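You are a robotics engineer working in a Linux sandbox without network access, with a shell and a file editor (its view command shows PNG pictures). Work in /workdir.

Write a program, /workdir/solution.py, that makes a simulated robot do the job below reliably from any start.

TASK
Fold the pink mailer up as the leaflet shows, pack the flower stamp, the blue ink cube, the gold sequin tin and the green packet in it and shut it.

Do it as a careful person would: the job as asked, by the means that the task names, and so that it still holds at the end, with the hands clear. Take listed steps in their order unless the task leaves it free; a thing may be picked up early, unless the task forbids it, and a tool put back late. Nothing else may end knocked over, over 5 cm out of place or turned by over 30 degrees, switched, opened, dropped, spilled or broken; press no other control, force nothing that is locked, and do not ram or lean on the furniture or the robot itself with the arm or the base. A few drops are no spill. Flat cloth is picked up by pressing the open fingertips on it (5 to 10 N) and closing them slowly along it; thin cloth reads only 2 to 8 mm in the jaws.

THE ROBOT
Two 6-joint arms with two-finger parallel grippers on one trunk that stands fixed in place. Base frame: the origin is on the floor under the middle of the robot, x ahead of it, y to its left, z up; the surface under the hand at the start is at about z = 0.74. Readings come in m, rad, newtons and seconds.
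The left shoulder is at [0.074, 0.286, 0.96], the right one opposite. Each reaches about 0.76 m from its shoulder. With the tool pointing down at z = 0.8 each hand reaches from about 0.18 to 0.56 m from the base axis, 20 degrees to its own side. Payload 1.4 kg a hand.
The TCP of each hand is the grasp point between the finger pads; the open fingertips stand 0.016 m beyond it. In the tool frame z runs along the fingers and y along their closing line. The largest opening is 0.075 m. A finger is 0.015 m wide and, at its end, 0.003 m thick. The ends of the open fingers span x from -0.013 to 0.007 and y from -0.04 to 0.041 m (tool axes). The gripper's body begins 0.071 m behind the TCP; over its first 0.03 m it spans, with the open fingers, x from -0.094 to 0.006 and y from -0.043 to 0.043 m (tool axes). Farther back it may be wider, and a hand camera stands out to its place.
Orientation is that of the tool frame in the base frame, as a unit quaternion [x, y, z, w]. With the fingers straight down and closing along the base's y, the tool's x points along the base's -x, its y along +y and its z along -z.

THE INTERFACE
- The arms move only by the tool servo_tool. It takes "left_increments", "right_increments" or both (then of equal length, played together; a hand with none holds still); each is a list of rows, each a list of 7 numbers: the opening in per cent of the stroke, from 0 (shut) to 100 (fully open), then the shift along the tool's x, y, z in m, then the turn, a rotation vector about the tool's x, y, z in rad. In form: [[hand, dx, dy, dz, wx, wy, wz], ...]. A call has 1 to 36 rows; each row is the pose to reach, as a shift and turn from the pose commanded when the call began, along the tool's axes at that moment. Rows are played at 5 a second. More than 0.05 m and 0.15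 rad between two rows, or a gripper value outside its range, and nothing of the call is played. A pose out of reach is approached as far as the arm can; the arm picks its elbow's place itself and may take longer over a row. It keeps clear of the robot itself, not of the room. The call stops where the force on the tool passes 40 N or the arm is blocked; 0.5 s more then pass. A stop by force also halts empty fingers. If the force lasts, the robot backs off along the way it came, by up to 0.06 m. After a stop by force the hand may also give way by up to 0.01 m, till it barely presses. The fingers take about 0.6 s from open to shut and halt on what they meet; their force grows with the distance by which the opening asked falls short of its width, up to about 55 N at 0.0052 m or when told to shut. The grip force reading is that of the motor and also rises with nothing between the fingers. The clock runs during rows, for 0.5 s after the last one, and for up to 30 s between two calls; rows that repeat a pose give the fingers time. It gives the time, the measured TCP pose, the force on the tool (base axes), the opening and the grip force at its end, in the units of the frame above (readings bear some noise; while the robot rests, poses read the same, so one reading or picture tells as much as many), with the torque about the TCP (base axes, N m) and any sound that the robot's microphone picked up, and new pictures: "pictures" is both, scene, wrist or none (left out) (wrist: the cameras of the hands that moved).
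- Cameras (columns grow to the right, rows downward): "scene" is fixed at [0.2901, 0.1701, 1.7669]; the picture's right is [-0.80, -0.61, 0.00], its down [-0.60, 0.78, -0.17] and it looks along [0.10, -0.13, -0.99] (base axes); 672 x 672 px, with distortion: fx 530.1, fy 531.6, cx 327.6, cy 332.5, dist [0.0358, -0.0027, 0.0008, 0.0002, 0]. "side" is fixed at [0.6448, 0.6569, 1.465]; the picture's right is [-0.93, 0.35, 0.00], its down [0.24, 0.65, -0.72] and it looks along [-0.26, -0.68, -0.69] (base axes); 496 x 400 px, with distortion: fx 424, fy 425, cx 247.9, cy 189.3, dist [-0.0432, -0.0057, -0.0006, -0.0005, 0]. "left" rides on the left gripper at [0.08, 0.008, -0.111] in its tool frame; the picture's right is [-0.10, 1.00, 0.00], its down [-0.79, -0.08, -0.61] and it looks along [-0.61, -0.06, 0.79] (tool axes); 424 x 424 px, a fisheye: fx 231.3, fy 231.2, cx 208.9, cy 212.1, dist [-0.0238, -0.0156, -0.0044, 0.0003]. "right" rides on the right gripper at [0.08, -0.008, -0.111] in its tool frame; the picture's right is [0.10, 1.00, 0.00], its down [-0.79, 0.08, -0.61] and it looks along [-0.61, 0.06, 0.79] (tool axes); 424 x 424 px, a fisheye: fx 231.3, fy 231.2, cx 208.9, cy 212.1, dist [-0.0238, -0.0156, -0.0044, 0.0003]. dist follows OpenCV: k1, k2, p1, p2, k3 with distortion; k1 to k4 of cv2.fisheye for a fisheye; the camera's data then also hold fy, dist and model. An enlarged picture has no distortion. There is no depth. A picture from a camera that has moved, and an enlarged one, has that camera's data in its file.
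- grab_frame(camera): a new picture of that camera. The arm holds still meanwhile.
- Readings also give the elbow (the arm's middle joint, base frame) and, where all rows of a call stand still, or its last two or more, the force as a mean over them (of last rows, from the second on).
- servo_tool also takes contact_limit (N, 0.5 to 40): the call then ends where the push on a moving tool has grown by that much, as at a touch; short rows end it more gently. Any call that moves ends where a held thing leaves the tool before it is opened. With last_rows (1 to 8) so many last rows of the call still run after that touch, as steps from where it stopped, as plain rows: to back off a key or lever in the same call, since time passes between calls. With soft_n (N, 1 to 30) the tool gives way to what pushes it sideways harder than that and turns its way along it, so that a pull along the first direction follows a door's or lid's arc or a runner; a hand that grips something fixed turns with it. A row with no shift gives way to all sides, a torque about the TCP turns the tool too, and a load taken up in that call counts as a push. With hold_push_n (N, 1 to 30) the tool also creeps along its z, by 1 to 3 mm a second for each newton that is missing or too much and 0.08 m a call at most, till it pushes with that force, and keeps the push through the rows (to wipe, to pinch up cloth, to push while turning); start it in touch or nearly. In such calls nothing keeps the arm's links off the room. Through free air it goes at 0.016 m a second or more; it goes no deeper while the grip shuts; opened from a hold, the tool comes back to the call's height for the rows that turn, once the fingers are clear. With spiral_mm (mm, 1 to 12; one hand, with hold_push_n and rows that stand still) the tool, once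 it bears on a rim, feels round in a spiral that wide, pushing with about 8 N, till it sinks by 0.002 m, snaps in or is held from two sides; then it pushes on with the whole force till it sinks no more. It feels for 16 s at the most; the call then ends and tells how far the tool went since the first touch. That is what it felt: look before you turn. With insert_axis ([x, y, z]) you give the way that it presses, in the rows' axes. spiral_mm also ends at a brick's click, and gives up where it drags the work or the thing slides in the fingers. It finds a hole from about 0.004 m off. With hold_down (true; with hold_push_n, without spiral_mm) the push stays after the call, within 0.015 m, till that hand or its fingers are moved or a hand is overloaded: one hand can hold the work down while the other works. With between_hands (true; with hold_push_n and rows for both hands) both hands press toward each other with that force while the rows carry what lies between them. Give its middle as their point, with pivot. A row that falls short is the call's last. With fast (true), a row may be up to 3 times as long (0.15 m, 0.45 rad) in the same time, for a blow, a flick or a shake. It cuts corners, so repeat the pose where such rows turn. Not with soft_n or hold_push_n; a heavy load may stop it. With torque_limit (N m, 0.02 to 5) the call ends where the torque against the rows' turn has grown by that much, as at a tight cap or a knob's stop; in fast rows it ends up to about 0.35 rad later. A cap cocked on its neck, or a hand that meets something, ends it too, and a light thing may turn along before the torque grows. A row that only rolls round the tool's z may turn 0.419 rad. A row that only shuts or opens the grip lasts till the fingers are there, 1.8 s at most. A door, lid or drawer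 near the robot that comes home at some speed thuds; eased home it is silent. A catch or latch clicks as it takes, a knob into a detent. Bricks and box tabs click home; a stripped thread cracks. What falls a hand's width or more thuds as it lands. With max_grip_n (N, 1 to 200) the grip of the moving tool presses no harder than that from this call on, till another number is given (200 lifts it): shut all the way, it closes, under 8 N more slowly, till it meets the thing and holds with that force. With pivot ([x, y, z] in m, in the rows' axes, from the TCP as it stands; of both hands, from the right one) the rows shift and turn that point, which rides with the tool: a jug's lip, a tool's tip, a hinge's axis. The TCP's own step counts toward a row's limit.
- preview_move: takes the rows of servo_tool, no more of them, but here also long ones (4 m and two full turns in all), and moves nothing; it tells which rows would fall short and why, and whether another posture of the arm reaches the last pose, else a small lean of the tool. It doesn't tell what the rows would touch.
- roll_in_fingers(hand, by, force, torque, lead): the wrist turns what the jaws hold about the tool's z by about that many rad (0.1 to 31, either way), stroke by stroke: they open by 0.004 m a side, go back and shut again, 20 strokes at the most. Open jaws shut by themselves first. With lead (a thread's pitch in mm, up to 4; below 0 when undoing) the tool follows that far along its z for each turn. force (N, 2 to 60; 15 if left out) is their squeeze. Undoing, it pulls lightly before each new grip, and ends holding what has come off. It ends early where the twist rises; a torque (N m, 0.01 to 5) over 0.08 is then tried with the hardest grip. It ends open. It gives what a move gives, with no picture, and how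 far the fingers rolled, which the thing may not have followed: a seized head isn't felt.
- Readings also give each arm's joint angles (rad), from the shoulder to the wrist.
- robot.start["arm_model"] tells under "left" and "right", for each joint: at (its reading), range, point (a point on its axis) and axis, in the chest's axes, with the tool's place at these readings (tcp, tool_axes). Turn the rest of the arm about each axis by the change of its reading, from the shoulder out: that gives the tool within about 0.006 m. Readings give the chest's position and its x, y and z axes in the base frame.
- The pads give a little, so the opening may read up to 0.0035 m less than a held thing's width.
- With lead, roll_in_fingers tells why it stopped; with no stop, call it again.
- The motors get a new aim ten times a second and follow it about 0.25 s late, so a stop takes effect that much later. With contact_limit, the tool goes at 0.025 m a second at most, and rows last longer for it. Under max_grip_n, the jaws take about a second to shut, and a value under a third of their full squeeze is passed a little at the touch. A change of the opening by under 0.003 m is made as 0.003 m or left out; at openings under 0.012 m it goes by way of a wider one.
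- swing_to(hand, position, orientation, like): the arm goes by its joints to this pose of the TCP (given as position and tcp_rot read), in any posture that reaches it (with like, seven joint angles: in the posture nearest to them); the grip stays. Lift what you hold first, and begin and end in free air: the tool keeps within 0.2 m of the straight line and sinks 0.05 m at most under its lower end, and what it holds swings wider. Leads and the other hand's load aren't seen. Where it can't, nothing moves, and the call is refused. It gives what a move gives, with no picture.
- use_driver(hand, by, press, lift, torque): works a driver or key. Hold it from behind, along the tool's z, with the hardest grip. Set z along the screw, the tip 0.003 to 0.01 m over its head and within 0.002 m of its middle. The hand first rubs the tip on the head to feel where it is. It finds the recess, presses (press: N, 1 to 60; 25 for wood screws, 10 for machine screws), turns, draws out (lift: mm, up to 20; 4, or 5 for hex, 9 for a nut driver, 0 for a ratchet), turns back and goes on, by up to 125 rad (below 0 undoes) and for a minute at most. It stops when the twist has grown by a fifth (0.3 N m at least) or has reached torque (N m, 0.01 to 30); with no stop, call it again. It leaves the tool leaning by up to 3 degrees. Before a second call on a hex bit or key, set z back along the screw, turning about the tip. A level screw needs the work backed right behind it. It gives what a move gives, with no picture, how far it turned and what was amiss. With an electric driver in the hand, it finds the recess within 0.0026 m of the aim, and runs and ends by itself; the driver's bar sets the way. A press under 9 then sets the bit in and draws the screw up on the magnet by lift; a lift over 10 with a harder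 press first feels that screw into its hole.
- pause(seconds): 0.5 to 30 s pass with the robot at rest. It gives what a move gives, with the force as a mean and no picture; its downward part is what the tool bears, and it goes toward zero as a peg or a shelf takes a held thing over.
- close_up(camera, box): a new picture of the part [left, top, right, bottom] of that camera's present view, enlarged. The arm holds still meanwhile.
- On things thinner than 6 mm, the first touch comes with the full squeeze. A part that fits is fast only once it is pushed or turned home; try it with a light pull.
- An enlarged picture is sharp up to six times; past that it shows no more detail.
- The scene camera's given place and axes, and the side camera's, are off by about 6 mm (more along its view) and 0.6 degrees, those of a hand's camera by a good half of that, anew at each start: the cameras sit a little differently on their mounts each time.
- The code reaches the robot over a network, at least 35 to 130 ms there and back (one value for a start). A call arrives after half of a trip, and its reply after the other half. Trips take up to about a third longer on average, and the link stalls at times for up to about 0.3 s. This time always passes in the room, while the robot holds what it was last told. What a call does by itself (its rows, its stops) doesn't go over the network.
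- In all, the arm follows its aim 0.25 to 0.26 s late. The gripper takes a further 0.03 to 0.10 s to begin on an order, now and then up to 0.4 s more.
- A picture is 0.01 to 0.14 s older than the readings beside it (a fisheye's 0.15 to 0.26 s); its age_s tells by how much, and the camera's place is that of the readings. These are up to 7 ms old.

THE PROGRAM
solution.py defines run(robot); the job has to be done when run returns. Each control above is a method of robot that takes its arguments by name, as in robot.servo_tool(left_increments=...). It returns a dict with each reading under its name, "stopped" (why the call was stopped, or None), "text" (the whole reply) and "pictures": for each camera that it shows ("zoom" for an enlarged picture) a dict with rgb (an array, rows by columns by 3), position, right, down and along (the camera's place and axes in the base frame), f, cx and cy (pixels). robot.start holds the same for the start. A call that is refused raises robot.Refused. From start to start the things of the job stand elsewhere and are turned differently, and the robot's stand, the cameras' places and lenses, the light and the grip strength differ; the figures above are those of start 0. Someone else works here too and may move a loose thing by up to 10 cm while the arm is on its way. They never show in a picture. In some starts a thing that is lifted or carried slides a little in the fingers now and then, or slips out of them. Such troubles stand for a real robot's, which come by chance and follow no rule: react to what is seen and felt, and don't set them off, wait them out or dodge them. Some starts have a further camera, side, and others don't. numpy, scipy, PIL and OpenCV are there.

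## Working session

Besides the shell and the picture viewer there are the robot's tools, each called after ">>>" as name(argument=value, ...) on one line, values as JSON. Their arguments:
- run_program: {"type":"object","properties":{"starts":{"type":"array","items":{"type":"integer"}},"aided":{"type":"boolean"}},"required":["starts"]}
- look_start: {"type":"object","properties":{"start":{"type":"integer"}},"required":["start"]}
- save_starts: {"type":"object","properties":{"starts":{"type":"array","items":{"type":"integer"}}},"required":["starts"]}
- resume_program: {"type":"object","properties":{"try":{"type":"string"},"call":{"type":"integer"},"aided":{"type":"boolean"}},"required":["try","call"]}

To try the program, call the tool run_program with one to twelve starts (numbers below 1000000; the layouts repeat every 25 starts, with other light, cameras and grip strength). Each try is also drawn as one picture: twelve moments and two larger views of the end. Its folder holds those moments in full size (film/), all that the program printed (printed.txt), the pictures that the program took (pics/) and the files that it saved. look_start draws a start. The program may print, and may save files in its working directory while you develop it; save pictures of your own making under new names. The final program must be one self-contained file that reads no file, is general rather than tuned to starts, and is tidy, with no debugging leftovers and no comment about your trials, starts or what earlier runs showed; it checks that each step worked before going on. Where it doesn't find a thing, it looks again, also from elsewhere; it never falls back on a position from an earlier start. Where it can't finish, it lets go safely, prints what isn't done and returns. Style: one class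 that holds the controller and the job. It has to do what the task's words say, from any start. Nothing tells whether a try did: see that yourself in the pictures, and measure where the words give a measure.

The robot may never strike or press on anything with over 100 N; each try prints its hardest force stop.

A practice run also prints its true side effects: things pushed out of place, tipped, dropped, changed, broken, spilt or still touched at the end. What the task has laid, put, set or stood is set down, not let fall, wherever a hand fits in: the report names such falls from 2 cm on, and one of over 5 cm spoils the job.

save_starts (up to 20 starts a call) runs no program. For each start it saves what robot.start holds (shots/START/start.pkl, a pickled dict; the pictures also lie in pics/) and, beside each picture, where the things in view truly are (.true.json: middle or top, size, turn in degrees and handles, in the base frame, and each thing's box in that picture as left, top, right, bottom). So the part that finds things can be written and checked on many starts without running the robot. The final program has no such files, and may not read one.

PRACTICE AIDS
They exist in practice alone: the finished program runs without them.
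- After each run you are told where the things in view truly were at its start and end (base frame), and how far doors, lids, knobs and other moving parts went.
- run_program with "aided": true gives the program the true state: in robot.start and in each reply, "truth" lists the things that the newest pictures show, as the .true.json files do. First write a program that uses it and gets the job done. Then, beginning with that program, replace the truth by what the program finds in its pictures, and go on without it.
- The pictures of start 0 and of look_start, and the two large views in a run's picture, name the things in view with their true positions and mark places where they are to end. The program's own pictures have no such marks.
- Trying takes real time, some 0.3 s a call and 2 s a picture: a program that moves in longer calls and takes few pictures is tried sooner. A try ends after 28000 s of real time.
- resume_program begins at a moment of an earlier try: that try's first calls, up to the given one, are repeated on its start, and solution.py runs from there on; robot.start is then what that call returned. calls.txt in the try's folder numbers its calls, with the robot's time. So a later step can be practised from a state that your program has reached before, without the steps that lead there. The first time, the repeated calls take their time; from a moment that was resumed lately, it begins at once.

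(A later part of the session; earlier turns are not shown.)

```bash
cd /workdir; ls; ls dev; wc -l dev/lib.py dev/model.py dev/kin.py dev/est.py dev/help.py dev/prim.py; cat mk.sh
```

```text
dev
last.sh
mk.sh
mo.py
pics
runs
shots
solution.py
start0
v
dry.py
e1.py
e10.py
e11.py
e12.py
e13.py
e14.py
e15.py
e16.py
e17.py
e18.py
e19.py
e2.py
e20.py
e21.py
e22.py
e23.py
e24.py
e25.py
e26.py
e27.py
e28.py
e29.py
e3.py
e30.py
e31.py
e4.py
e5.py
e6.py
e7.py
e8.py
e9.py
est.py
help.py
kin.py
lib.py
model.py
prim.py
probe.py
util.py
   89 dev/lib.py
   84 dev/model.py
   23 dev/kin.py
  188 dev/est.py
   46 dev/help.py
  163 dev/prim.py
  593 total
#!/bin/bash
cd /workdir; cat dev/lib.py dev/model.py dev/kin.py dev/est.py "$@" > /workdir/solution.py
```

```bash
cd /workdir; cat dev/lib.py dev/model.py dev/kin.py
```

```text
import numpy as np, cv2, pickle, os, json, time
from scipy.spatial.transform import Rotation as Rot, Slerp
np.set_printoptions(precision=4, suppress=True, linewidth=170)
DOWN=np.diag([-1.,1.,-1.])
def Rx(a): return Rot.from_euler('x',a,degrees=True).as_matrix()
def Ry(a): return Rot.from_euler('y',a,degrees=True).as_matrix()
def Rz(a): return Rot.from_euler('z',a,degrees=True).as_matrix()
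def A(*a): return np.array(a,float)
def project(pic,P):
    P=np.asarray(P,float).reshape(-1,3)-pic['position']
    x,y,z=P@np.asarray(pic['right']),P@np.asarray(pic['down']),P@np.asarray(pic['along'])
    fy=pic.get('fy',pic['f']); d=pic.get('dist')
    if pic.get('model')=='fisheye':
        r=np.hypot(x,y)+1e-12; t=np.minimum(np.arctan2(r,z),1.35); t2=t*t
        s=t*(1+t2*(d[0]+t2*(d[1]+t2*(d[2]+t2*d[3]))))/r; x,y=x*s,y*s
    else:
        z=np.maximum(z,.005); x,y=x/z,y/z
        if d is not None:
            r2=x*x+y*y; k=1+r2*(d[0]+r2*(d[1]+r2*d[4]))
            x,y=x*k+2*d[2]*x*y+d[3]*(r2+2*x*x), y*k+d[2]*(r2+2*y*y)+2*d[3]*x*y
    return np.c_[pic['f']*x+pic['cx'],fy*y+pic['cy']]
class Dev:
    def __init__(s,robot,state=None):
        s.robot=robot; s.r=dict(robot.start); s.n=0; s.pics=dict(robot.start.get('pictures',{})); s.truth={}
        s.cmd={h:s.pose(h) for h in('left','right')}; s.grip={'left':100.,'right':100.}; s.mem={}
        s.note(robot.start)
        if state:
            with open(f'/workdir/runs/{state[0]}/states.pkl','rb') as f:
                while True:
                    try: t=pickle.load(f)
                    except EOFError: break
                    if t['n']==state[1]: st=t
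            s.st=st
            s.cmd,s.grip,s.n,s.mem=st['cmd'],st['grip'],st['n'],st['mem']
            s.r={**st['r'],**s.r}; s.pics={**st['pics'],**s.pics}; s.truth={**st['truth'],**s.truth}
    def note(s,r):
        s.r.update({k:v for k,v in r.items() if k not in('pictures','truth')})
        for k,p in r.get('pictures',{}).items(): s.pics[k]=p
        for t in r.get('truth',[]) or []: s.truth[t['name']]=dict(t,n=s.n)
    def call(s,name,**kw):
        r=getattr(s.robot,name)(**kw); s.n+=1; s.note(r); s.last=r
        return r
    def save(s):
        with open('states.pkl','ab') as f: pickle.dump(dict(cmd=s.cmd,grip=s.grip,n=s.n,mem=s.mem,r=s.r,truth=s.truth,x=s.e.x,P=s.e.P,pics={k:{a:b for a,b in p.items() if a!='rgb'} for k,p in s.pics.items()}),f)
    def pose(s,h): return np.array(s.r[h+'_position'],float),Rot.from_quat(s.r[h+'_tcp_rot']).as_matrix()
    def F(s,h): return np.array(s.r[h+'_contact_force'])
    def dense(s,h,way,step,turn):
        p,R=s.cmd[h]; g=s.grip[h]; out=[]
        for w in way:
            p1=p if w[0] is None else np.asarray(w[0],float); R1=R if len(w)<2 or w[1] is None else w[1]; g1=g if len(w)<3 or w[2] is None else w[2]
            rv=Rot.from_matrix(R.T@R1).as_rotvec()
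            n=max(1,int(np.ceil(max(np.linalg.norm(p1-p)/step,np.linalg.norm(rv)/turn)-1e-6)))
            for i in range(1,n+1): out.append((p+(p1-p)*i/n,R@Rot.from_rotvec(rv*i/n).as_matrix(),g+(g1-g)*i/n))
            p,R,g=p1,R1,g1
        return out
    def move(s,left=None,right=None,step=.03,turn=.12,pictures=None,quiet=False,**kw):
        ways={h:s.dense(h,w,step,turn) for h,w in(('left',left),('right',right)) if w}
        n=max(len(w) for w in ways.values())
        for w in ways.values(): w+= [w[-1]]*(n-len(w))
        for i in range(0,n,36):
            args={}
            for h,w in ways.items():
                p0,R0=s.cmd[h]
                args[h+'_increments']=[[float(np.clip(g,0,100)),*map(float,R0.T@(p-p0)),*map(float,Rot.from_matrix(R0.T@R).as_rotvec())] for p,R,g in w[i:i+36]]
            if pictures and i+36>=n: args['pictures']=pictures
            r=s.call('servo_tool',**args,**kw)
            for h,w in ways.items():
                p,R,g=w[i:i+36][-1]; s.cmd[h]=(p,R); s.grip[h]=g
                if r['stopped']: s.cmd[h]=s.pose(h)
            if r['stopped']: print('STOPPED',r['stopped']); break
        if not quiet:
            for h in ways: s.show(h)
        return r
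    def show(s,h):
        p,R=s.pose(h); pc,Rc=s.cmd[h]
        print(f'#{s.n} t={s.r["t"]} {h} p={p} err={np.round((p-pc)*1000,1)} rot={np.round(np.degrees(Rot.from_matrix(R@Rc.T).as_rotvec()),1)} F={s.F(h)} gap={s.r[h+"_finger_gap"]} gf={s.r[h+"_grasp_force"]} q={np.round(np.delete(s.r[h+"_joint angles"],2),2)}')
    def zoom(s,cam,P,half):
        pic=s.pics[cam]; uv=project(pic,P)[0]
        d=np.linalg.norm(np.asarray(P)-pic['position']); k=half*pic['f']/d
        W,H={'scene':(672,672),'side':(496,400)}.get(cam,(424,424))
        u=np.clip(uv[0],k,W-k); v=np.clip(uv[1],k*H/W,H-k*H/W)
        r=s.call('close_up',camera=cam,box=[int(u-k),int(v-k*H/W),int(u+k),int(v+k*H/W)])
        return r['pictures']['zoom']
    def angles(s,only=None):
        t={n:s.truth.get('pink mailer '+k) for n,k in TRUE.items()}; m=s.truth['pink mailer']
        print('   ang:',' '.join(f"{n}={v['now']:.1f}{'' if v['n']==s.n else '*'}" for n,v in t.items() if v and (n in only.split() if only else abs(v['now'])>.4)),'|',m['centre'],m['yaw']+90,m['tilt'])
    def tang(s): return {n:s.truth['pink mailer '+k]['now'] for n,k in TRUE.items() if 'pink mailer '+k in s.truth}
    def box(s):
        m=s.truth['pink mailer']; return A(*m['centre'][:2],.74),Rz(m['yaw']+90)
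def _mir(pts): return [(x,-y) for x,y in pts][::-1]
def _panels():
    ear=[(64.3,94.8),(122,94.8),(120,127),(106,152),(68,152),(64.3,148)]
    notch=[(-124.3+11*np.cos(a),11*np.sin(a)) for a in np.radians([90,60,30,0,-30,-60,-90])]
    corner=[(277.5+22*np.sin(a),60.2+22*np.cos(a)) for a in np.radians([90,67.5,45,22.5,0])]
    P={'base':(None,None,None,[(-61.5,-98.2),(61.5,-98.2),(61.5,98.2),(-61.5,98.2)]),
       'front':('base',(-61.5,0),(0,1),[(-61.5,-94.8),(-61.5,94.8),(-124.3,94.8)]+notch+[(-124.3,-94.8)]),
       'back':('base',(61.5,0),(0,-1),[(61.5,94.8),(61.5,-94.8),(124.7,-94.8),(124.7,94.8)]),
       'lid':('back',(124.7,0),(0,-1),[(124.7,87.4),(124.7,-87.4),(243.8,-87.4),(243.8,87.4)]),
       'tuck':('lid',(243.8,0),(0,-1),[(243.8,82.2),(243.8,-82.2)]+_mir(corner)+corner)}
    side={'fear':('front',94.8,[(-122,94.8),(-64.3,94.8),(-64.3,148),(-68,152),(-106,152),(-120,127)]),
          'bear':('back',94.8,ear),
          'outer':('base',98.2,[(-61.5,98.2),(61.5,98.2),(62.8,105),(62.8,161.3),(-62.8,161.3),(-62.8,105)]),
          'top':('outer',161.3,[(-58.7,161.3),(58.7,161.3),(58.4,168.1),(-58.4,168.1)]),
          'inner':('top',168.1,[(-58.4,168.1),(58.4,168.1),(55.8,228.5),(44.5,228.5),(42.5,231.5),(22.5,231.5),(20.5,228.5),(-20.5,228.5),(-22.5,231.5),(-42.5,231.5),(-44.5,228.5),(-55.8,228.5)]),
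          'wing':('lid',87.4,[(127,87.4),(236,87.4),(217.5,140.5),(177,140.5),(163,132.5),(151,124),(139,112.5),(132,104),(128,96)])}
    for s,t in((1,'L'),(-1,'R')):
        for n,(par,y,pts) in side.items():
            if s<0: pts=[(x,-y_) for x,y_ in [pts[1],pts[0]]+pts[:1:-1]]
            P[n+t]=(par+t if par in side else par,(0,s*y),(s,0),pts)
    return {n:(par,h and A(*h,1.5)/1000,ax and A(*ax,0),np.c_[np.array(pts,float),np.full(len(pts),1.5)]/1000) for n,(par,h,ax,pts) in P.items()}
PANELS=_panels()
SLOTS=[np.array([(x-12.5,y-2.2,1.5),(x-12.5,y+2.2,1.5),(x+12.5,y+2.2,1.5),(x+12.5,y-2.2,1.5)])/1000 for x in(-32.5,32.5) for y in(-91.4,91.4)]
TRUE={'front':'front wall','back':'back wall','lid':'lid','tuck':'tuck flap'}
for t,w in(('L','left'),('R','right')):
    TRUE.update({'fear'+t:w+' front ear','bear'+t:w+' back ear','outer'+t:w+' outer wall','top'+t:w+' wall top','inner'+t:w+' inner wall','wing'+t:w+' lid wing'})
def frames(ang):
    T={}
    for n,(par,h,ax,pts) in PANELS.items():
        if par is None: T[n]=(np.eye(3),np.zeros(3)); continue
        R=cv2.Rodrigues(ax*np.radians(ang.get(n,0.)))[0]; Rp,tp=T[par]
        T[n]=(Rp@R,Rp@(h-R@h)+tp)
    return T
def chroma(rgb):
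    f=cv2.GaussianBlur(rgb.astype(np.float32),(0,0),.7)
    return (f[...,0]+f[...,2]-2*f[...,1])/(f.sum(2)+40)
def flat_edges(step=.004):
    pts,nor=[],[]
    loops=[p[3] for p in PANELS.values()]+SLOTS
    for poly in loops:
        for a,b in zip(poly,np.roll(poly,-1,0)):
            L=np.linalg.norm(b-a); k=int(L/step)
            for t in (np.arange(k)+.5)/max(k,1):
                pts.append(a+(b-a)*t); nor.append(np.cross((b-a)/L,A(0,0,1)))
    pts,nor=np.array(pts),np.array(nor)
    def inside(q): 
        f=lambda poly: cv2.pointPolygonTest((poly[:,:2]*1000).astype(np.float32),(float(q[0]*1000),float(q[1]*1000)),False)>=0
        return any(f(p[3]) for p in PANELS.values()) and not any(f(s) for s in SLOTS)
    keep=np.array([not inside(p+n*.0012) and not inside(p+n*.0036) for p,n in zip(pts,nor)])
    return pts[keep],nor[keep]
FE,FN=flat_edges()
def moved(pic,x):
    R=Rot.from_rotvec(x[3:6]).as_matrix()
    return dict(pic,position=pic['position']+x[:3],right=R@pic['right'],down=R@pic['down'],along=R@pic['along'])
def fit_cam(pic,c,B,verbose=False):
    """camera pose correction from the flat blank at c,B"""
    ch=chroma(pic['rgb']); H,W=ch.shape; x=np.zeros(6)
    lum=cv2.GaussianBlur(pic['rgb'].astype(np.float32).sum(2),(0,0),.7)
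    P=FE@B.T+c; N=FN@B.T
    for it,rad in enumerate([30,30,20,20,12,12,6,6,3,3,3]):
        cam=moved(pic,x); view=P-cam['position']
        Q=P+np.sign((view*N).sum(1))[:,None]*A(0,0,.0015)
        uv=project(cam,Q); t=project(cam,Q+np.cross(A(0,0,1),N)*.001)-uv; n=np.c_[t[:,1],-t[:,0]]; n/=np.linalg.norm(n,axis=1)[:,None]
        n*=np.sign(((project(cam,Q+N*.001)-uv)*n).sum(1))[:,None]
        s=np.arange(-rad-2,rad+2.01,.5); g=(uv[:,None]+s[None,:,None]*n[:,None]).astype(np.float32)
        v=cv2.remap(ch,g[...,0],g[...,1],cv2.INTER_LINEAR,borderValue=np.nan); l=cv2.remap(lum,g[...,0],g[...,1],cv2.INTER_LINEAR)
        d=np.nan_to_num(v[:,:-4]-v[:,4:]); s2=s[2:-2]; d[(l[:,4:]<.4*l[:,:-4])]=0
        j=np.clip((d*np.exp(-.5*(s2/rad/1.5)**2)).argmax(1),1,len(s2)-2); i=np.arange(len(j)); a,b,e=d[i,j-1],d[i,j],d[i,j+1]
        off=s2[j]+.5*np.clip(.5*(a-e)/np.minimum(a-2*b+e,-1e-9),-1,1); ok=(b>.05)&(view@cam['along']>.02)
        J=np.stack([((project(moved(pic,x+dx),Q)-uv)*n).sum(1)/1e-4 for dx in np.eye(6)*1e-4],1)
        dx=np.zeros(6); pr=np.diag(1/A(.02,.02,.02,.08,.08,.08)**2)
        for _ in range(5):
            sg=max(.4,rad/4); w=ok/(1+((off-J@dx)/sg)**2)/sg**2
            dx=np.linalg.solve(J.T@(J*w[:,None])+pr,J.T@(w*off)-pr@x)
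        x+=dx
    res=(off-J@dx)[ok]
    return x,ok.sum(),np.median(abs(res))
def draw(pic,c,B,ang={},k=2):
    im=cv2.resize(pic['rgb'],None,fx=k,fy=k,interpolation=cv2.INTER_CUBIC); T=frames(ang)
    for n,poly in [(n,p[3]) for n,p in PANELS.items()]+[('base',s) for s in SLOTS]:
        R,t=T[n]; q=np.concatenate([np.linspace(a,b,8) for a,b in zip(poly,np.roll(poly,-1,0))])
        uv=(project(pic,(q@R.T+t)@B.T+c)+.5)*k-.5
        cv2.polylines(im,[np.round(np.clip(uv,-5e3,5e3)*16).astype(np.int32)],True,(0,0,255),1,cv2.LINE_AA,4)
    return im
def rod(v): return cv2.Rodrigues(np.asarray(v,float))[0]
def rvec(R): return Rot.from_matrix(R).as_rotvec()
class Kin:
    def __init__(s,m,chest):
        k=[0,1,3,4,5,6]
        s.at=np.array(m['at'])[k]; s.lim=np.array(m['range'])[k]; s.pt=np.array(m['point'])[k]+chest; s.ax=np.array(m['axis'])[k]
        s.ax/=np.linalg.norm(s.ax,axis=1)[:,None]
        s.tcp=np.array(m['tcp'])+chest; s.R=Rot.from_matrix(np.array(m['tool_axes']).T).as_matrix()
    def fk(s,q,full=False):
        R=np.eye(3); t=np.zeros(3); P=[]; X=[]
        for p,a,d in zip(s.pt,s.ax,q-s.at):
            P.append(R@p+t); X.append(R@a); r=rod(a*d); t=t+R@(p-r@p); R=R@r
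        if full: return R@s.tcp+t,R@s.R,np.array(P),np.array(X)
        return R@s.tcp+t,R@s.R
    def ik(s,p,R,q,margin=.03,shift=0):
        q=np.array(q,float); lo,hi=s.lim[:,0]+margin,s.lim[:,1]-margin; lo[2]=.36; lo=lo+shift; hi=hi+shift
        for _ in range(40):
            p0,R0,P,X=s.fk(q,True); e=np.r_[p-p0,.2*cv2.Rodrigues(R@R0.T)[0].ravel()]
            if np.linalg.norm(e)<1e-4: break
            J=np.c_[np.cross(X,p0-P),.2*X].T
            dq=np.linalg.solve(J.T@J+1e-5*np.eye(6),J.T@e); q=np.clip(q+dq*min(1,.4/abs(dq).max()),lo,hi)
        return q,np.linalg.norm(e)
def qof(r,h): return np.delete(np.array(r[h+'_joint angles'],float),2)
```

```bash
cd /workdir; cat dev/est.py
```

```text
TABLE=.74; STIFF=A(180,280,110,11.5,14,9)
NAMES=[n for n in PANELS if n!='base']
ARM={'left':0,'right':21}; SCENE=42; BOX=48; ANG={n:54+i for i,n in enumerate(NAMES)}; NX=54+len(NAMES)
CHAIN={}
for _n,_p in PANELS.items(): CHAIN[_n]=[] if _p[0] is None else CHAIN[_p[0]]+[_n]
def _outline(poly,step=.004):
    P,N=[],[]
    for a,b in zip(poly,np.roll(poly,-1,0)):
        L=np.linalg.norm(b-a); k=max(1,int(round(L/step)))
        for t in (np.arange(k)+.5)/k: P.append(a+(b-a)*t); N.append(np.cross((b-a)/L,A(0,0,1)))
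    return np.array(P),np.array(N)
RIM=[(n,*_outline(p[3])) for n,p in PANELS.items()]+[('base',*_outline(s)) for s in SLOTS]
def sample(img,g): return cv2.remap(img,g[...,0].astype(np.float32),g[...,1].astype(np.float32),cv2.INTER_LINEAR,borderValue=np.nan)
class Est:
    def __init__(s,start):
        s.kin={h:Kin(start['arm_model'][h],np.array(start['chest position'])) for h in ARM}
        d=np.radians(1); sd=np.r_[A(8,8,4)/1000,A(.3,.6,1)*d,A(1,1,2.5,2.5,2.5)*d,A(1,1.5,5,8)/1000,[.004]*3,[.3*d]*3]
        s.x=np.zeros(NX)
        for o in ARM.values(): s.x[o+11:o+15]=A(.5,1.8,8,12)/1000
        s.P=np.diag(np.r_[sd,sd,A(6,6,9)/1000,[.6*d]*3,.1,.1,1e-4,1e-4,1e-4,.3,[1e-3]*len(NAMES)]**2); s.x[BOX+2]=TABLE
    def load(s,h,q):
        p,R,P,X=s.kin[h].fk(q,True)
        ms=np.array([(P[1]+P[2])/2,(P[2]+P[3])/2,(P[3]+P[4])/2,P[4],p+R@A(-.044,0,-.09)]); m=A(1.5,1,.45,.4,.7)
        out=[]
        for j in range(1,5):
            v=m[j-1:]@(ms[j-1:]-P[j]); out.append(-9.81*(v[1]*X[j][0]-v[0]*X[j][1]))
        return np.array(out)
    def dq(s,h,q,x=None,g=None):
        a=(s.x if x is None else x)[ARM[h]:]; d=np.r_[0,a[6:11]]; d[1:5]+=a[11:15]*(s.load(h,q) if g is None else g); return d
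    def hand(s,h,q,x=None,g=None):
        a=(s.x if x is None else x)[ARM[h]:]; K=s.kin[h]; p,R=K.fk(q+s.dq(h,q,x,g)); Z=rod(a[3:6])
        return Z@(p-K.pt[0])+K.pt[0]+a[:3],Z@R
    def command(s,h,p,R,q):
        a=s.x[ARM[h]:]; K=s.kin[h]; Z=rod(a[3:6]); d=s.dq(h,q)
        qt,e=K.ik(Z.T@(p-K.pt[0]-a[:3])+K.pt[0],Z.T@R,q+d,shift=d)
        return qt-s.dq(h,qt-d),e
    def camera(s,pic,x=None):
        x=s.x if x is None else x; C=np.c_[pic['right'],pic['down'],pic['along']]
        if pic['cam'] not in ARM:
            return pic['position']+x[SCENE:SCENE+3],rod(x[SCENE+3:SCENE+6])@C
        h=pic['cam']; p0,R0=pic['read']; p,R=s.hand(h,pic['q'],x,pic['g']); a=x[ARM[h]:]
        return p+R@(R0.T@(pic['position']-p0)+a[15:18]),R@rod(a[18:21])@R0.T@C
    def placed(s,pic,x=None,extra=np.zeros(6)):
        p,C=s.camera(pic,x); C=rod(extra[3:])@C
        return dict(pic,position=p+extra[:3],right=C[:,0],down=C[:,1],along=C[:,2])
    def tag(s,pic,cam,r):
        pic=dict(pic,cam=cam)
        if cam in ARM: q=qof(r,cam); pic.update(q=q,read=s.kin[cam].fk(q),g=s.load(cam,q),pose=(np.array(r[cam+'_position']),Rot.from_quat(r[cam+'_tcp_rot']).as_matrix()),gap=r[cam+'_finger_gap'])
        return pic
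    def fingers(s,pic,radii=(30,30,20,12,8,5,4,4)):
        h=pic['cam']; o=ARM[h]+15; p0,R0=pic['pose']; C0=R0.T@np.c_[pic['right'],pic['down'],pic['along']]; t0=R0.T@(pic['position']-p0)
        L=[((6,0,16),(-4.9,0,16),4),((-4.9,0,16),(-16,0,4),8),((-16,0,4),(-26.6,0,-13),12),((6,2.9,16),(6,0,16),3),((6,7.66,-10.9),(6,2.9,16),12),((6,15.6,-30),(6,7.66,-10.9),12)]
        P=np.concatenate([A(*a)+np.outer(np.linspace(.15,.85,n),A(*b)-A(*a)) for a,b,n in L])/1000+A(0,pic['gap']/2,0); T=np.concatenate([np.tile(A(*b)-A(*a),(n,1)) for a,b,n in L])*1e-5
        sg=np.repeat([1,-1],len(P)); P=np.r_[P,P*A(1,-1,1)]; T=np.r_[T,T*A(1,-1,1)]
        lum=cv2.GaussianBlur(pic['rgb'].astype(np.float32).sum(2),(0,0),1.0); x=s.x.copy(); Lam=np.linalg.inv(s.P)
        def see(m,Q): C=rod(m[3:])@C0; return project(dict(pic,position=t0+m[:3],right=C[:,0],down=C[:,1],along=C[:,2]),Q)
        for rad in radii:
            m=x[o:o+6]; uv=see(m,P); t=see(m,P+T)-uv; n=np.c_[t[:,1],-t[:,0]]*-sg[:,None]; n/=np.linalg.norm(n,axis=1)[:,None]
            u=np.arange(-rad-2,rad+2.01,.25); l=sample(lum,uv[:,None]+u[None,:,None]*n[:,None]); d=np.nan_to_num(l[:,8:]-l[:,:-8]); off=u[4:-4][d.argmax(1)]; ok=d.max(1)>25
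            J=np.zeros((len(P),NX)); J[:,o:o+6]=np.stack([((see(m+e,P)-uv)*n).sum(1)/1e-5 for e in np.eye(6)*1e-5],1); dx=np.zeros(NX); sd=max(.7,rad/4)
            for _ in range(5):
                w=.5*ok/(1+((off-J@dx)/sd)**2)/sd**2; H=J.T@(J*w[:,None])+Lam; dx=np.linalg.solve(H,J.T@(w*off)-Lam@(x-s.x))
            x+=dx
        s.x=x; s.P=np.linalg.inv(H)
        return int((ok&(abs(off)<1)).sum()),len(P),np.round(x[o:o+6]*1000,1)
    def box(s,x=None):
        b=(s.x if x is None else x)[BOX:]; return b[:3].copy(),rod(A(b[3],b[4],0))@rod(A(0,0,b[5]))
    def angles(s,x=None): return {n:np.degrees((s.x if x is None else x)[i]) for n,i in ANG.items()}
    def world(s,x=None):
        c,B=s.box(x); return {n:(B@R,B@t+c) for n,(R,t) in frames(s.angles(x)).items()}
    def reset(s,i,mean,sd):
        s.P[i,:]=0; s.P[:,i]=0; s.P[i,i]=sd**2
        if mean is not None: s.x[i]=mean
    def bent(s,sd=5,**ang):
        for n,a in ang.items(): s.reset(ANG[n],None if a is None else np.radians(a),np.radians(sd))
    def shifted(s,m=.01,deg=4):
        for i,v in((0,m),(1,m),(5,np.radians(deg))): s.P[BOX+i,BOX+i]+=v*v
    def edges(s,cam,T):
        H,W=cam['rgb'].shape[:2]; mask=np.zeros((H,W),np.uint8); parts=[]
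        order=[0]+list(range(len(PANELS),len(RIM)))+list(range(1,len(PANELS)))
        for k in order:
            n,P,N=RIM[k]; R,t=T[n]; P=P@R.T+t; N=N@R.T; z=R[:,2]*.0015
            a,b=project(cam,P+z),project(cam,P-z); px=lambda u:np.round(np.clip(u,-3e3,3e3)*8).astype(np.int32)
            if k<len(PANELS):
                for u in(a,b): cv2.fillPoly(mask,[px(u)],255,cv2.LINE_8,3)
                cv2.fillPoly(mask,[px((a+b)/2)],255,cv2.LINE_8,3)
            else: cv2.fillPoly(mask,[px((a+b)/2)],0,cv2.LINE_8,3)
            m=(a+b)/2; t=project(cam,P+np.cross(R[:,2],N)*.001)-m; nn=np.c_[t[:,1],-t[:,0]]; nn/=np.linalg.norm(nn,axis=1)[:,None]+1e-9
            nn*=np.where(((project(cam,P+N*.001)-m)*nn).sum(1)<0,-1,1)[:,None]
            up=((a-b)*nn).sum(1)>0
            parts.append((np.where(up[:,None],P+z,P-z),np.where(up[:,None],a,b),nn,np.full(len(P),list(PANELS).index(n))))
        Q,uv,nn,who=map(np.concatenate,zip(*parts))
        v=Q-cam['position']; front=v@cam['along']>.45*np.linalg.norm(v,axis=1)
        m=sample(mask.astype(np.float32),uv[:,None]+A(1.8,2.8)[None,:,None]*nn[:,None])
        ok=front&(m.max(1)<128)
        return Q[ok],uv[ok],nn[ok],who[ok]
    def observe(s,pics,radii=(20,14,10,6,4,3,3)):
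        n=NX+6*len(pics); x0=np.r_[s.x,np.zeros(n-NX)]; x=x0.copy(); Lam=np.zeros((n,n)); Lam[:NX,:NX]=np.linalg.inv(s.P)
        maps=[]
        for k,pic in enumerate(pics):
            sd=np.repeat(A(.0006,.002) if pic['cam'] in ARM else A(.0002,.0003),3); i=np.arange(6)+NX+6*k; Lam[i,i]=1/sd**2
            maps.append((chroma(pic['rgb']),cv2.GaussianBlur(pic['rgb'].astype(np.float32).sum(2),(0,0),.7)))
        for rad in radii:
            T=s.world(x); c,B=s.box(x); Js,offs,info=[],[],[]
            for k,pic in enumerate(pics):
                e=NX+6*k; cam=s.placed(pic,x,x[e:e+6]); Q,uv,nn,who=s.edges(cam,T)
                if len(Q)<3: info.append((0,0)); continue
                u=np.arange(-rad-2,rad+2.01,.5); g=uv[:,None]+u[None,:,None]*nn[:,None]; v,l=sample(maps[k][0],g),sample(maps[k][1],g)
                d=np.nan_to_num(v[:,:-4]-v[:,4:]); u=u[2:-2]; d[l[:,4:]<.4*l[:,:-4]]=0
                j=np.clip((d*np.exp(-.5*(u/rad/1.5)**2)).argmax(1),1,len(u)-2); i=np.arange(len(j)); a,b,f=d[i,j-1],d[i,j],d[i,j+1]
                off=u[j]+.5*np.clip(.5*(a-f)/np.minimum(a-2*b+f,-1e-9),-1,1); ok=b>.05; info.append((len(Q),int((ok&(abs(off)<1.2)).sum())))
                Q,uv,nn,who,off=Q[ok],uv[ok],nn[ok],who[ok],off[ok]
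                G=np.stack([((project(cam,Q+dx)-uv)*nn).sum(1)/1e-4 for dx in np.eye(3)*1e-4],1)
                J=np.zeros((len(Q),n)); Jc=-np.c_[G,np.cross(Q-cam['position'],G)]; J[:,e:e+6]=Jc
                p0,C0=s.camera(pic,x); o=ARM.get(pic['cam'],SCENE)
                for i in range(o,o+(21 if o!=SCENE else 6)):
                    y=x.copy(); y[i]+=1e-5; p1,C1=s.camera(pic,y); D=C1@np.linalg.inv(C0)
                    J[:,i]=Jc@np.r_[p1-p0,D[2,1],D[0,2],D[1,0]]/1e-5
                J[:,BOX:BOX+6]=np.c_[G,np.cross(Q-c,G)]
                for nm,i in ANG.items():
                    m=np.isin(who,[a for a,b in enumerate(PANELS) if nm in CHAIN[b]]); R,t=T[nm]
                    J[m,i]=np.cross(Q[m]-(R@PANELS[nm][1]+t),G[m])@(R@PANELS[nm][2])
                Js.append(J); offs.append(off)
            if not Js: return info
            J,off=np.concatenate(Js),np.concatenate(offs); dx=np.zeros(n); sg=max(.6,rad/4)
            for _ in range(5):
                w=.3/(1+((off-J@dx)/sg)**2)/sg**2; Hs=J.T@(J*w[:,None])+Lam
                dx=np.linalg.solve(Hs,J.T@(w*off)-Lam@(x-x0))
            x+=dx
        s.x=x[:NX]; s.P=np.linalg.inv(Hs)[:NX,:NX]; s.extra=x[NX:]
        return info
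class Bot(Dev):
    def __init__(s,robot,state=None):
        Dev.__init__(s,robot,state)
        if not state: s.mem.update(start={k:robot.start[k] for k in('arm_model','chest position')},q={h:qof(s.r,h) for h in ARM})
        s.e=Est(s.mem['start']); s.q=s.mem['q']
        if state: s.e.x,s.e.P=s.st['x'],s.st['P']
        s.off=s.mem.setdefault('off',{h:A(0,0,.016) for h in ARM}); s.force=s.mem.setdefault('force',{h:np.zeros(3) for h in ARM})
    def pic(s,cam): return s.e.tag(s.pics[cam],cam,s.r)
    def tip(s,h):
        q=qof(s.r,h); p,R=s.e.hand(h,q); p0,R0=s.e.kin[h].fk(q); p1,R1=s.pose(h); D=R@R0.T; p,R=p+D@(p1-p0),D@R1
        return p+R@s.off[h],R
    def aim(s,h):
        p,R=s.e.hand(h,s.q[h]); return p+R@s.off[h],R
    def path(s,h,way,step,turn):
        p,R=s.aim(h); g=s.grip[h]; F=s.force[h]; out=[]
        for w in way:
            w=tuple(w)+(None,)*(4-len(w)); p1,R1,g1,F1=[a if b is None else b for a,b in zip((p,R,g,F),w)]
            rv=rvec(R.T@R1); n=max(1,int(np.ceil(max(np.linalg.norm(p1-p)/step,np.linalg.norm(rv)/turn,np.linalg.norm(F1-F)/4)-1e-6)))
            for t in np.arange(1,n+1)/n: out.append((p+(p1-p)*t,R@rod(rv*t),g+(g1-g)*t,F+(F1-F)*t))
            p,R,g,F=p1,R1,g1,F1
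        return out
    def go(s,left=None,right=None,step=.025,turn=.11,pictures=None,hold=0,**kw):
        """waypoints (tip, R, grip, force) in the true frame"""
        plan={}; s.save()
        for h,way in(('left',left),('right',right)):
            if not way: continue
            q=s.q[h]; plan[h]=[]; K=s.e.kin[h]
            for p,R,g,F in s.path(h,way,step,turn):
                q,e=s.e.command(h,p-R@s.off[h],R,q)
                if e>.002: raise RuntimeError(f'{h} unreachable {p} {e} {q}')
                p0,R0,P,X=K.fk(q,True); tau=np.cross(X,p0+R0@s.off[h]-P)@F
                plan[h].append((*K.fk(q+tau/STIFF),g))
            plan[h]+=[plan[h][-1]]*hold; s.q[h]=q; s.force[h]=F
        r=s.move(**plan,step=.05,turn=.149,pictures=pictures,quiet=True,**kw)
        if 'out of reach' in r['text']: print('REACH',[l for l in r['text'].split('\n') if 'reach' in l])
        if r['stopped']:
            for h in ARM: s.cmd[h]=s.pose(h); s.q[h]=qof(s.r,h); s.force[h]=np.zeros(3)
        for h in plan: s.tell(h)
        for l in r['text'].split('\n'):
            if any(w in l for w in('sound','click','thud','heard')): print('   >>',l)
        return r
    def tell(s,h):
        c,B=s.e.box(); p,R=s.tip(h); a,Ra=s.aim(h)
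        print(f'#{s.n} t={s.r["t"]} {h[0]} tip={np.round((p-c)@B*1000,1)} err={np.round((p-a)@B*1000,1)} rot={np.degrees(np.linalg.norm(rvec(R@Ra.T))):.1f} F={np.round(s.F(h)@B,1)} gap={s.r[h+"_finger_gap"]*1000:.1f}')
    def at(s,x,y,z): c,B=s.e.box(); return c+B@A(x,y,z)/1000
    def ori(s,M): return s.e.box()[1]@M@DOWN
    def calib(s):
        c,B=s.box(); s.e.x[BOX:BOX+2]=c[:2]; s.e.x[BOX+5]=np.arctan2(B[1,0],B[0,0]); s.e.reset(BOX,None,.0004); s.e.reset(BOX+1,None,.0004); s.e.reset(BOX+5,None,.005)
        for k,(rx,ry,rz) in enumerate([(0,-10,0),(0,-35,60),(20,-20,-60),(-20,-30,0)]):
            w={}
            for h,sg in(('left',1),('right',-1)):
                p=s.at(30,sg*170,110); sh=s.e.kin[h].pt[0]; az=np.degrees(np.arctan2(*(p-sh)[1::-1]))
                w[h]=[(p,Rz(az)@Rx(-sg*(rx+10))@Ry(ry)@Rz(-sg*rz)@DOWN,100)]
            s.go(**w,pictures='wrist' if k else 'both',hold=1,step=.04,turn=.14)
            if k==0:
                for h in ARM: print(s.e.fingers(s.e.tag(s.call('close_up',camera=h,box=[120,140,300,320])['pictures']['zoom'],h,s.r)))
            print(s.e.observe([s.pic(h) for h in list(ARM)+([] if k else ['scene'])],(30,30,20,14,10,6,4,3,3)),np.round(s.e.extra*1000,1))
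```

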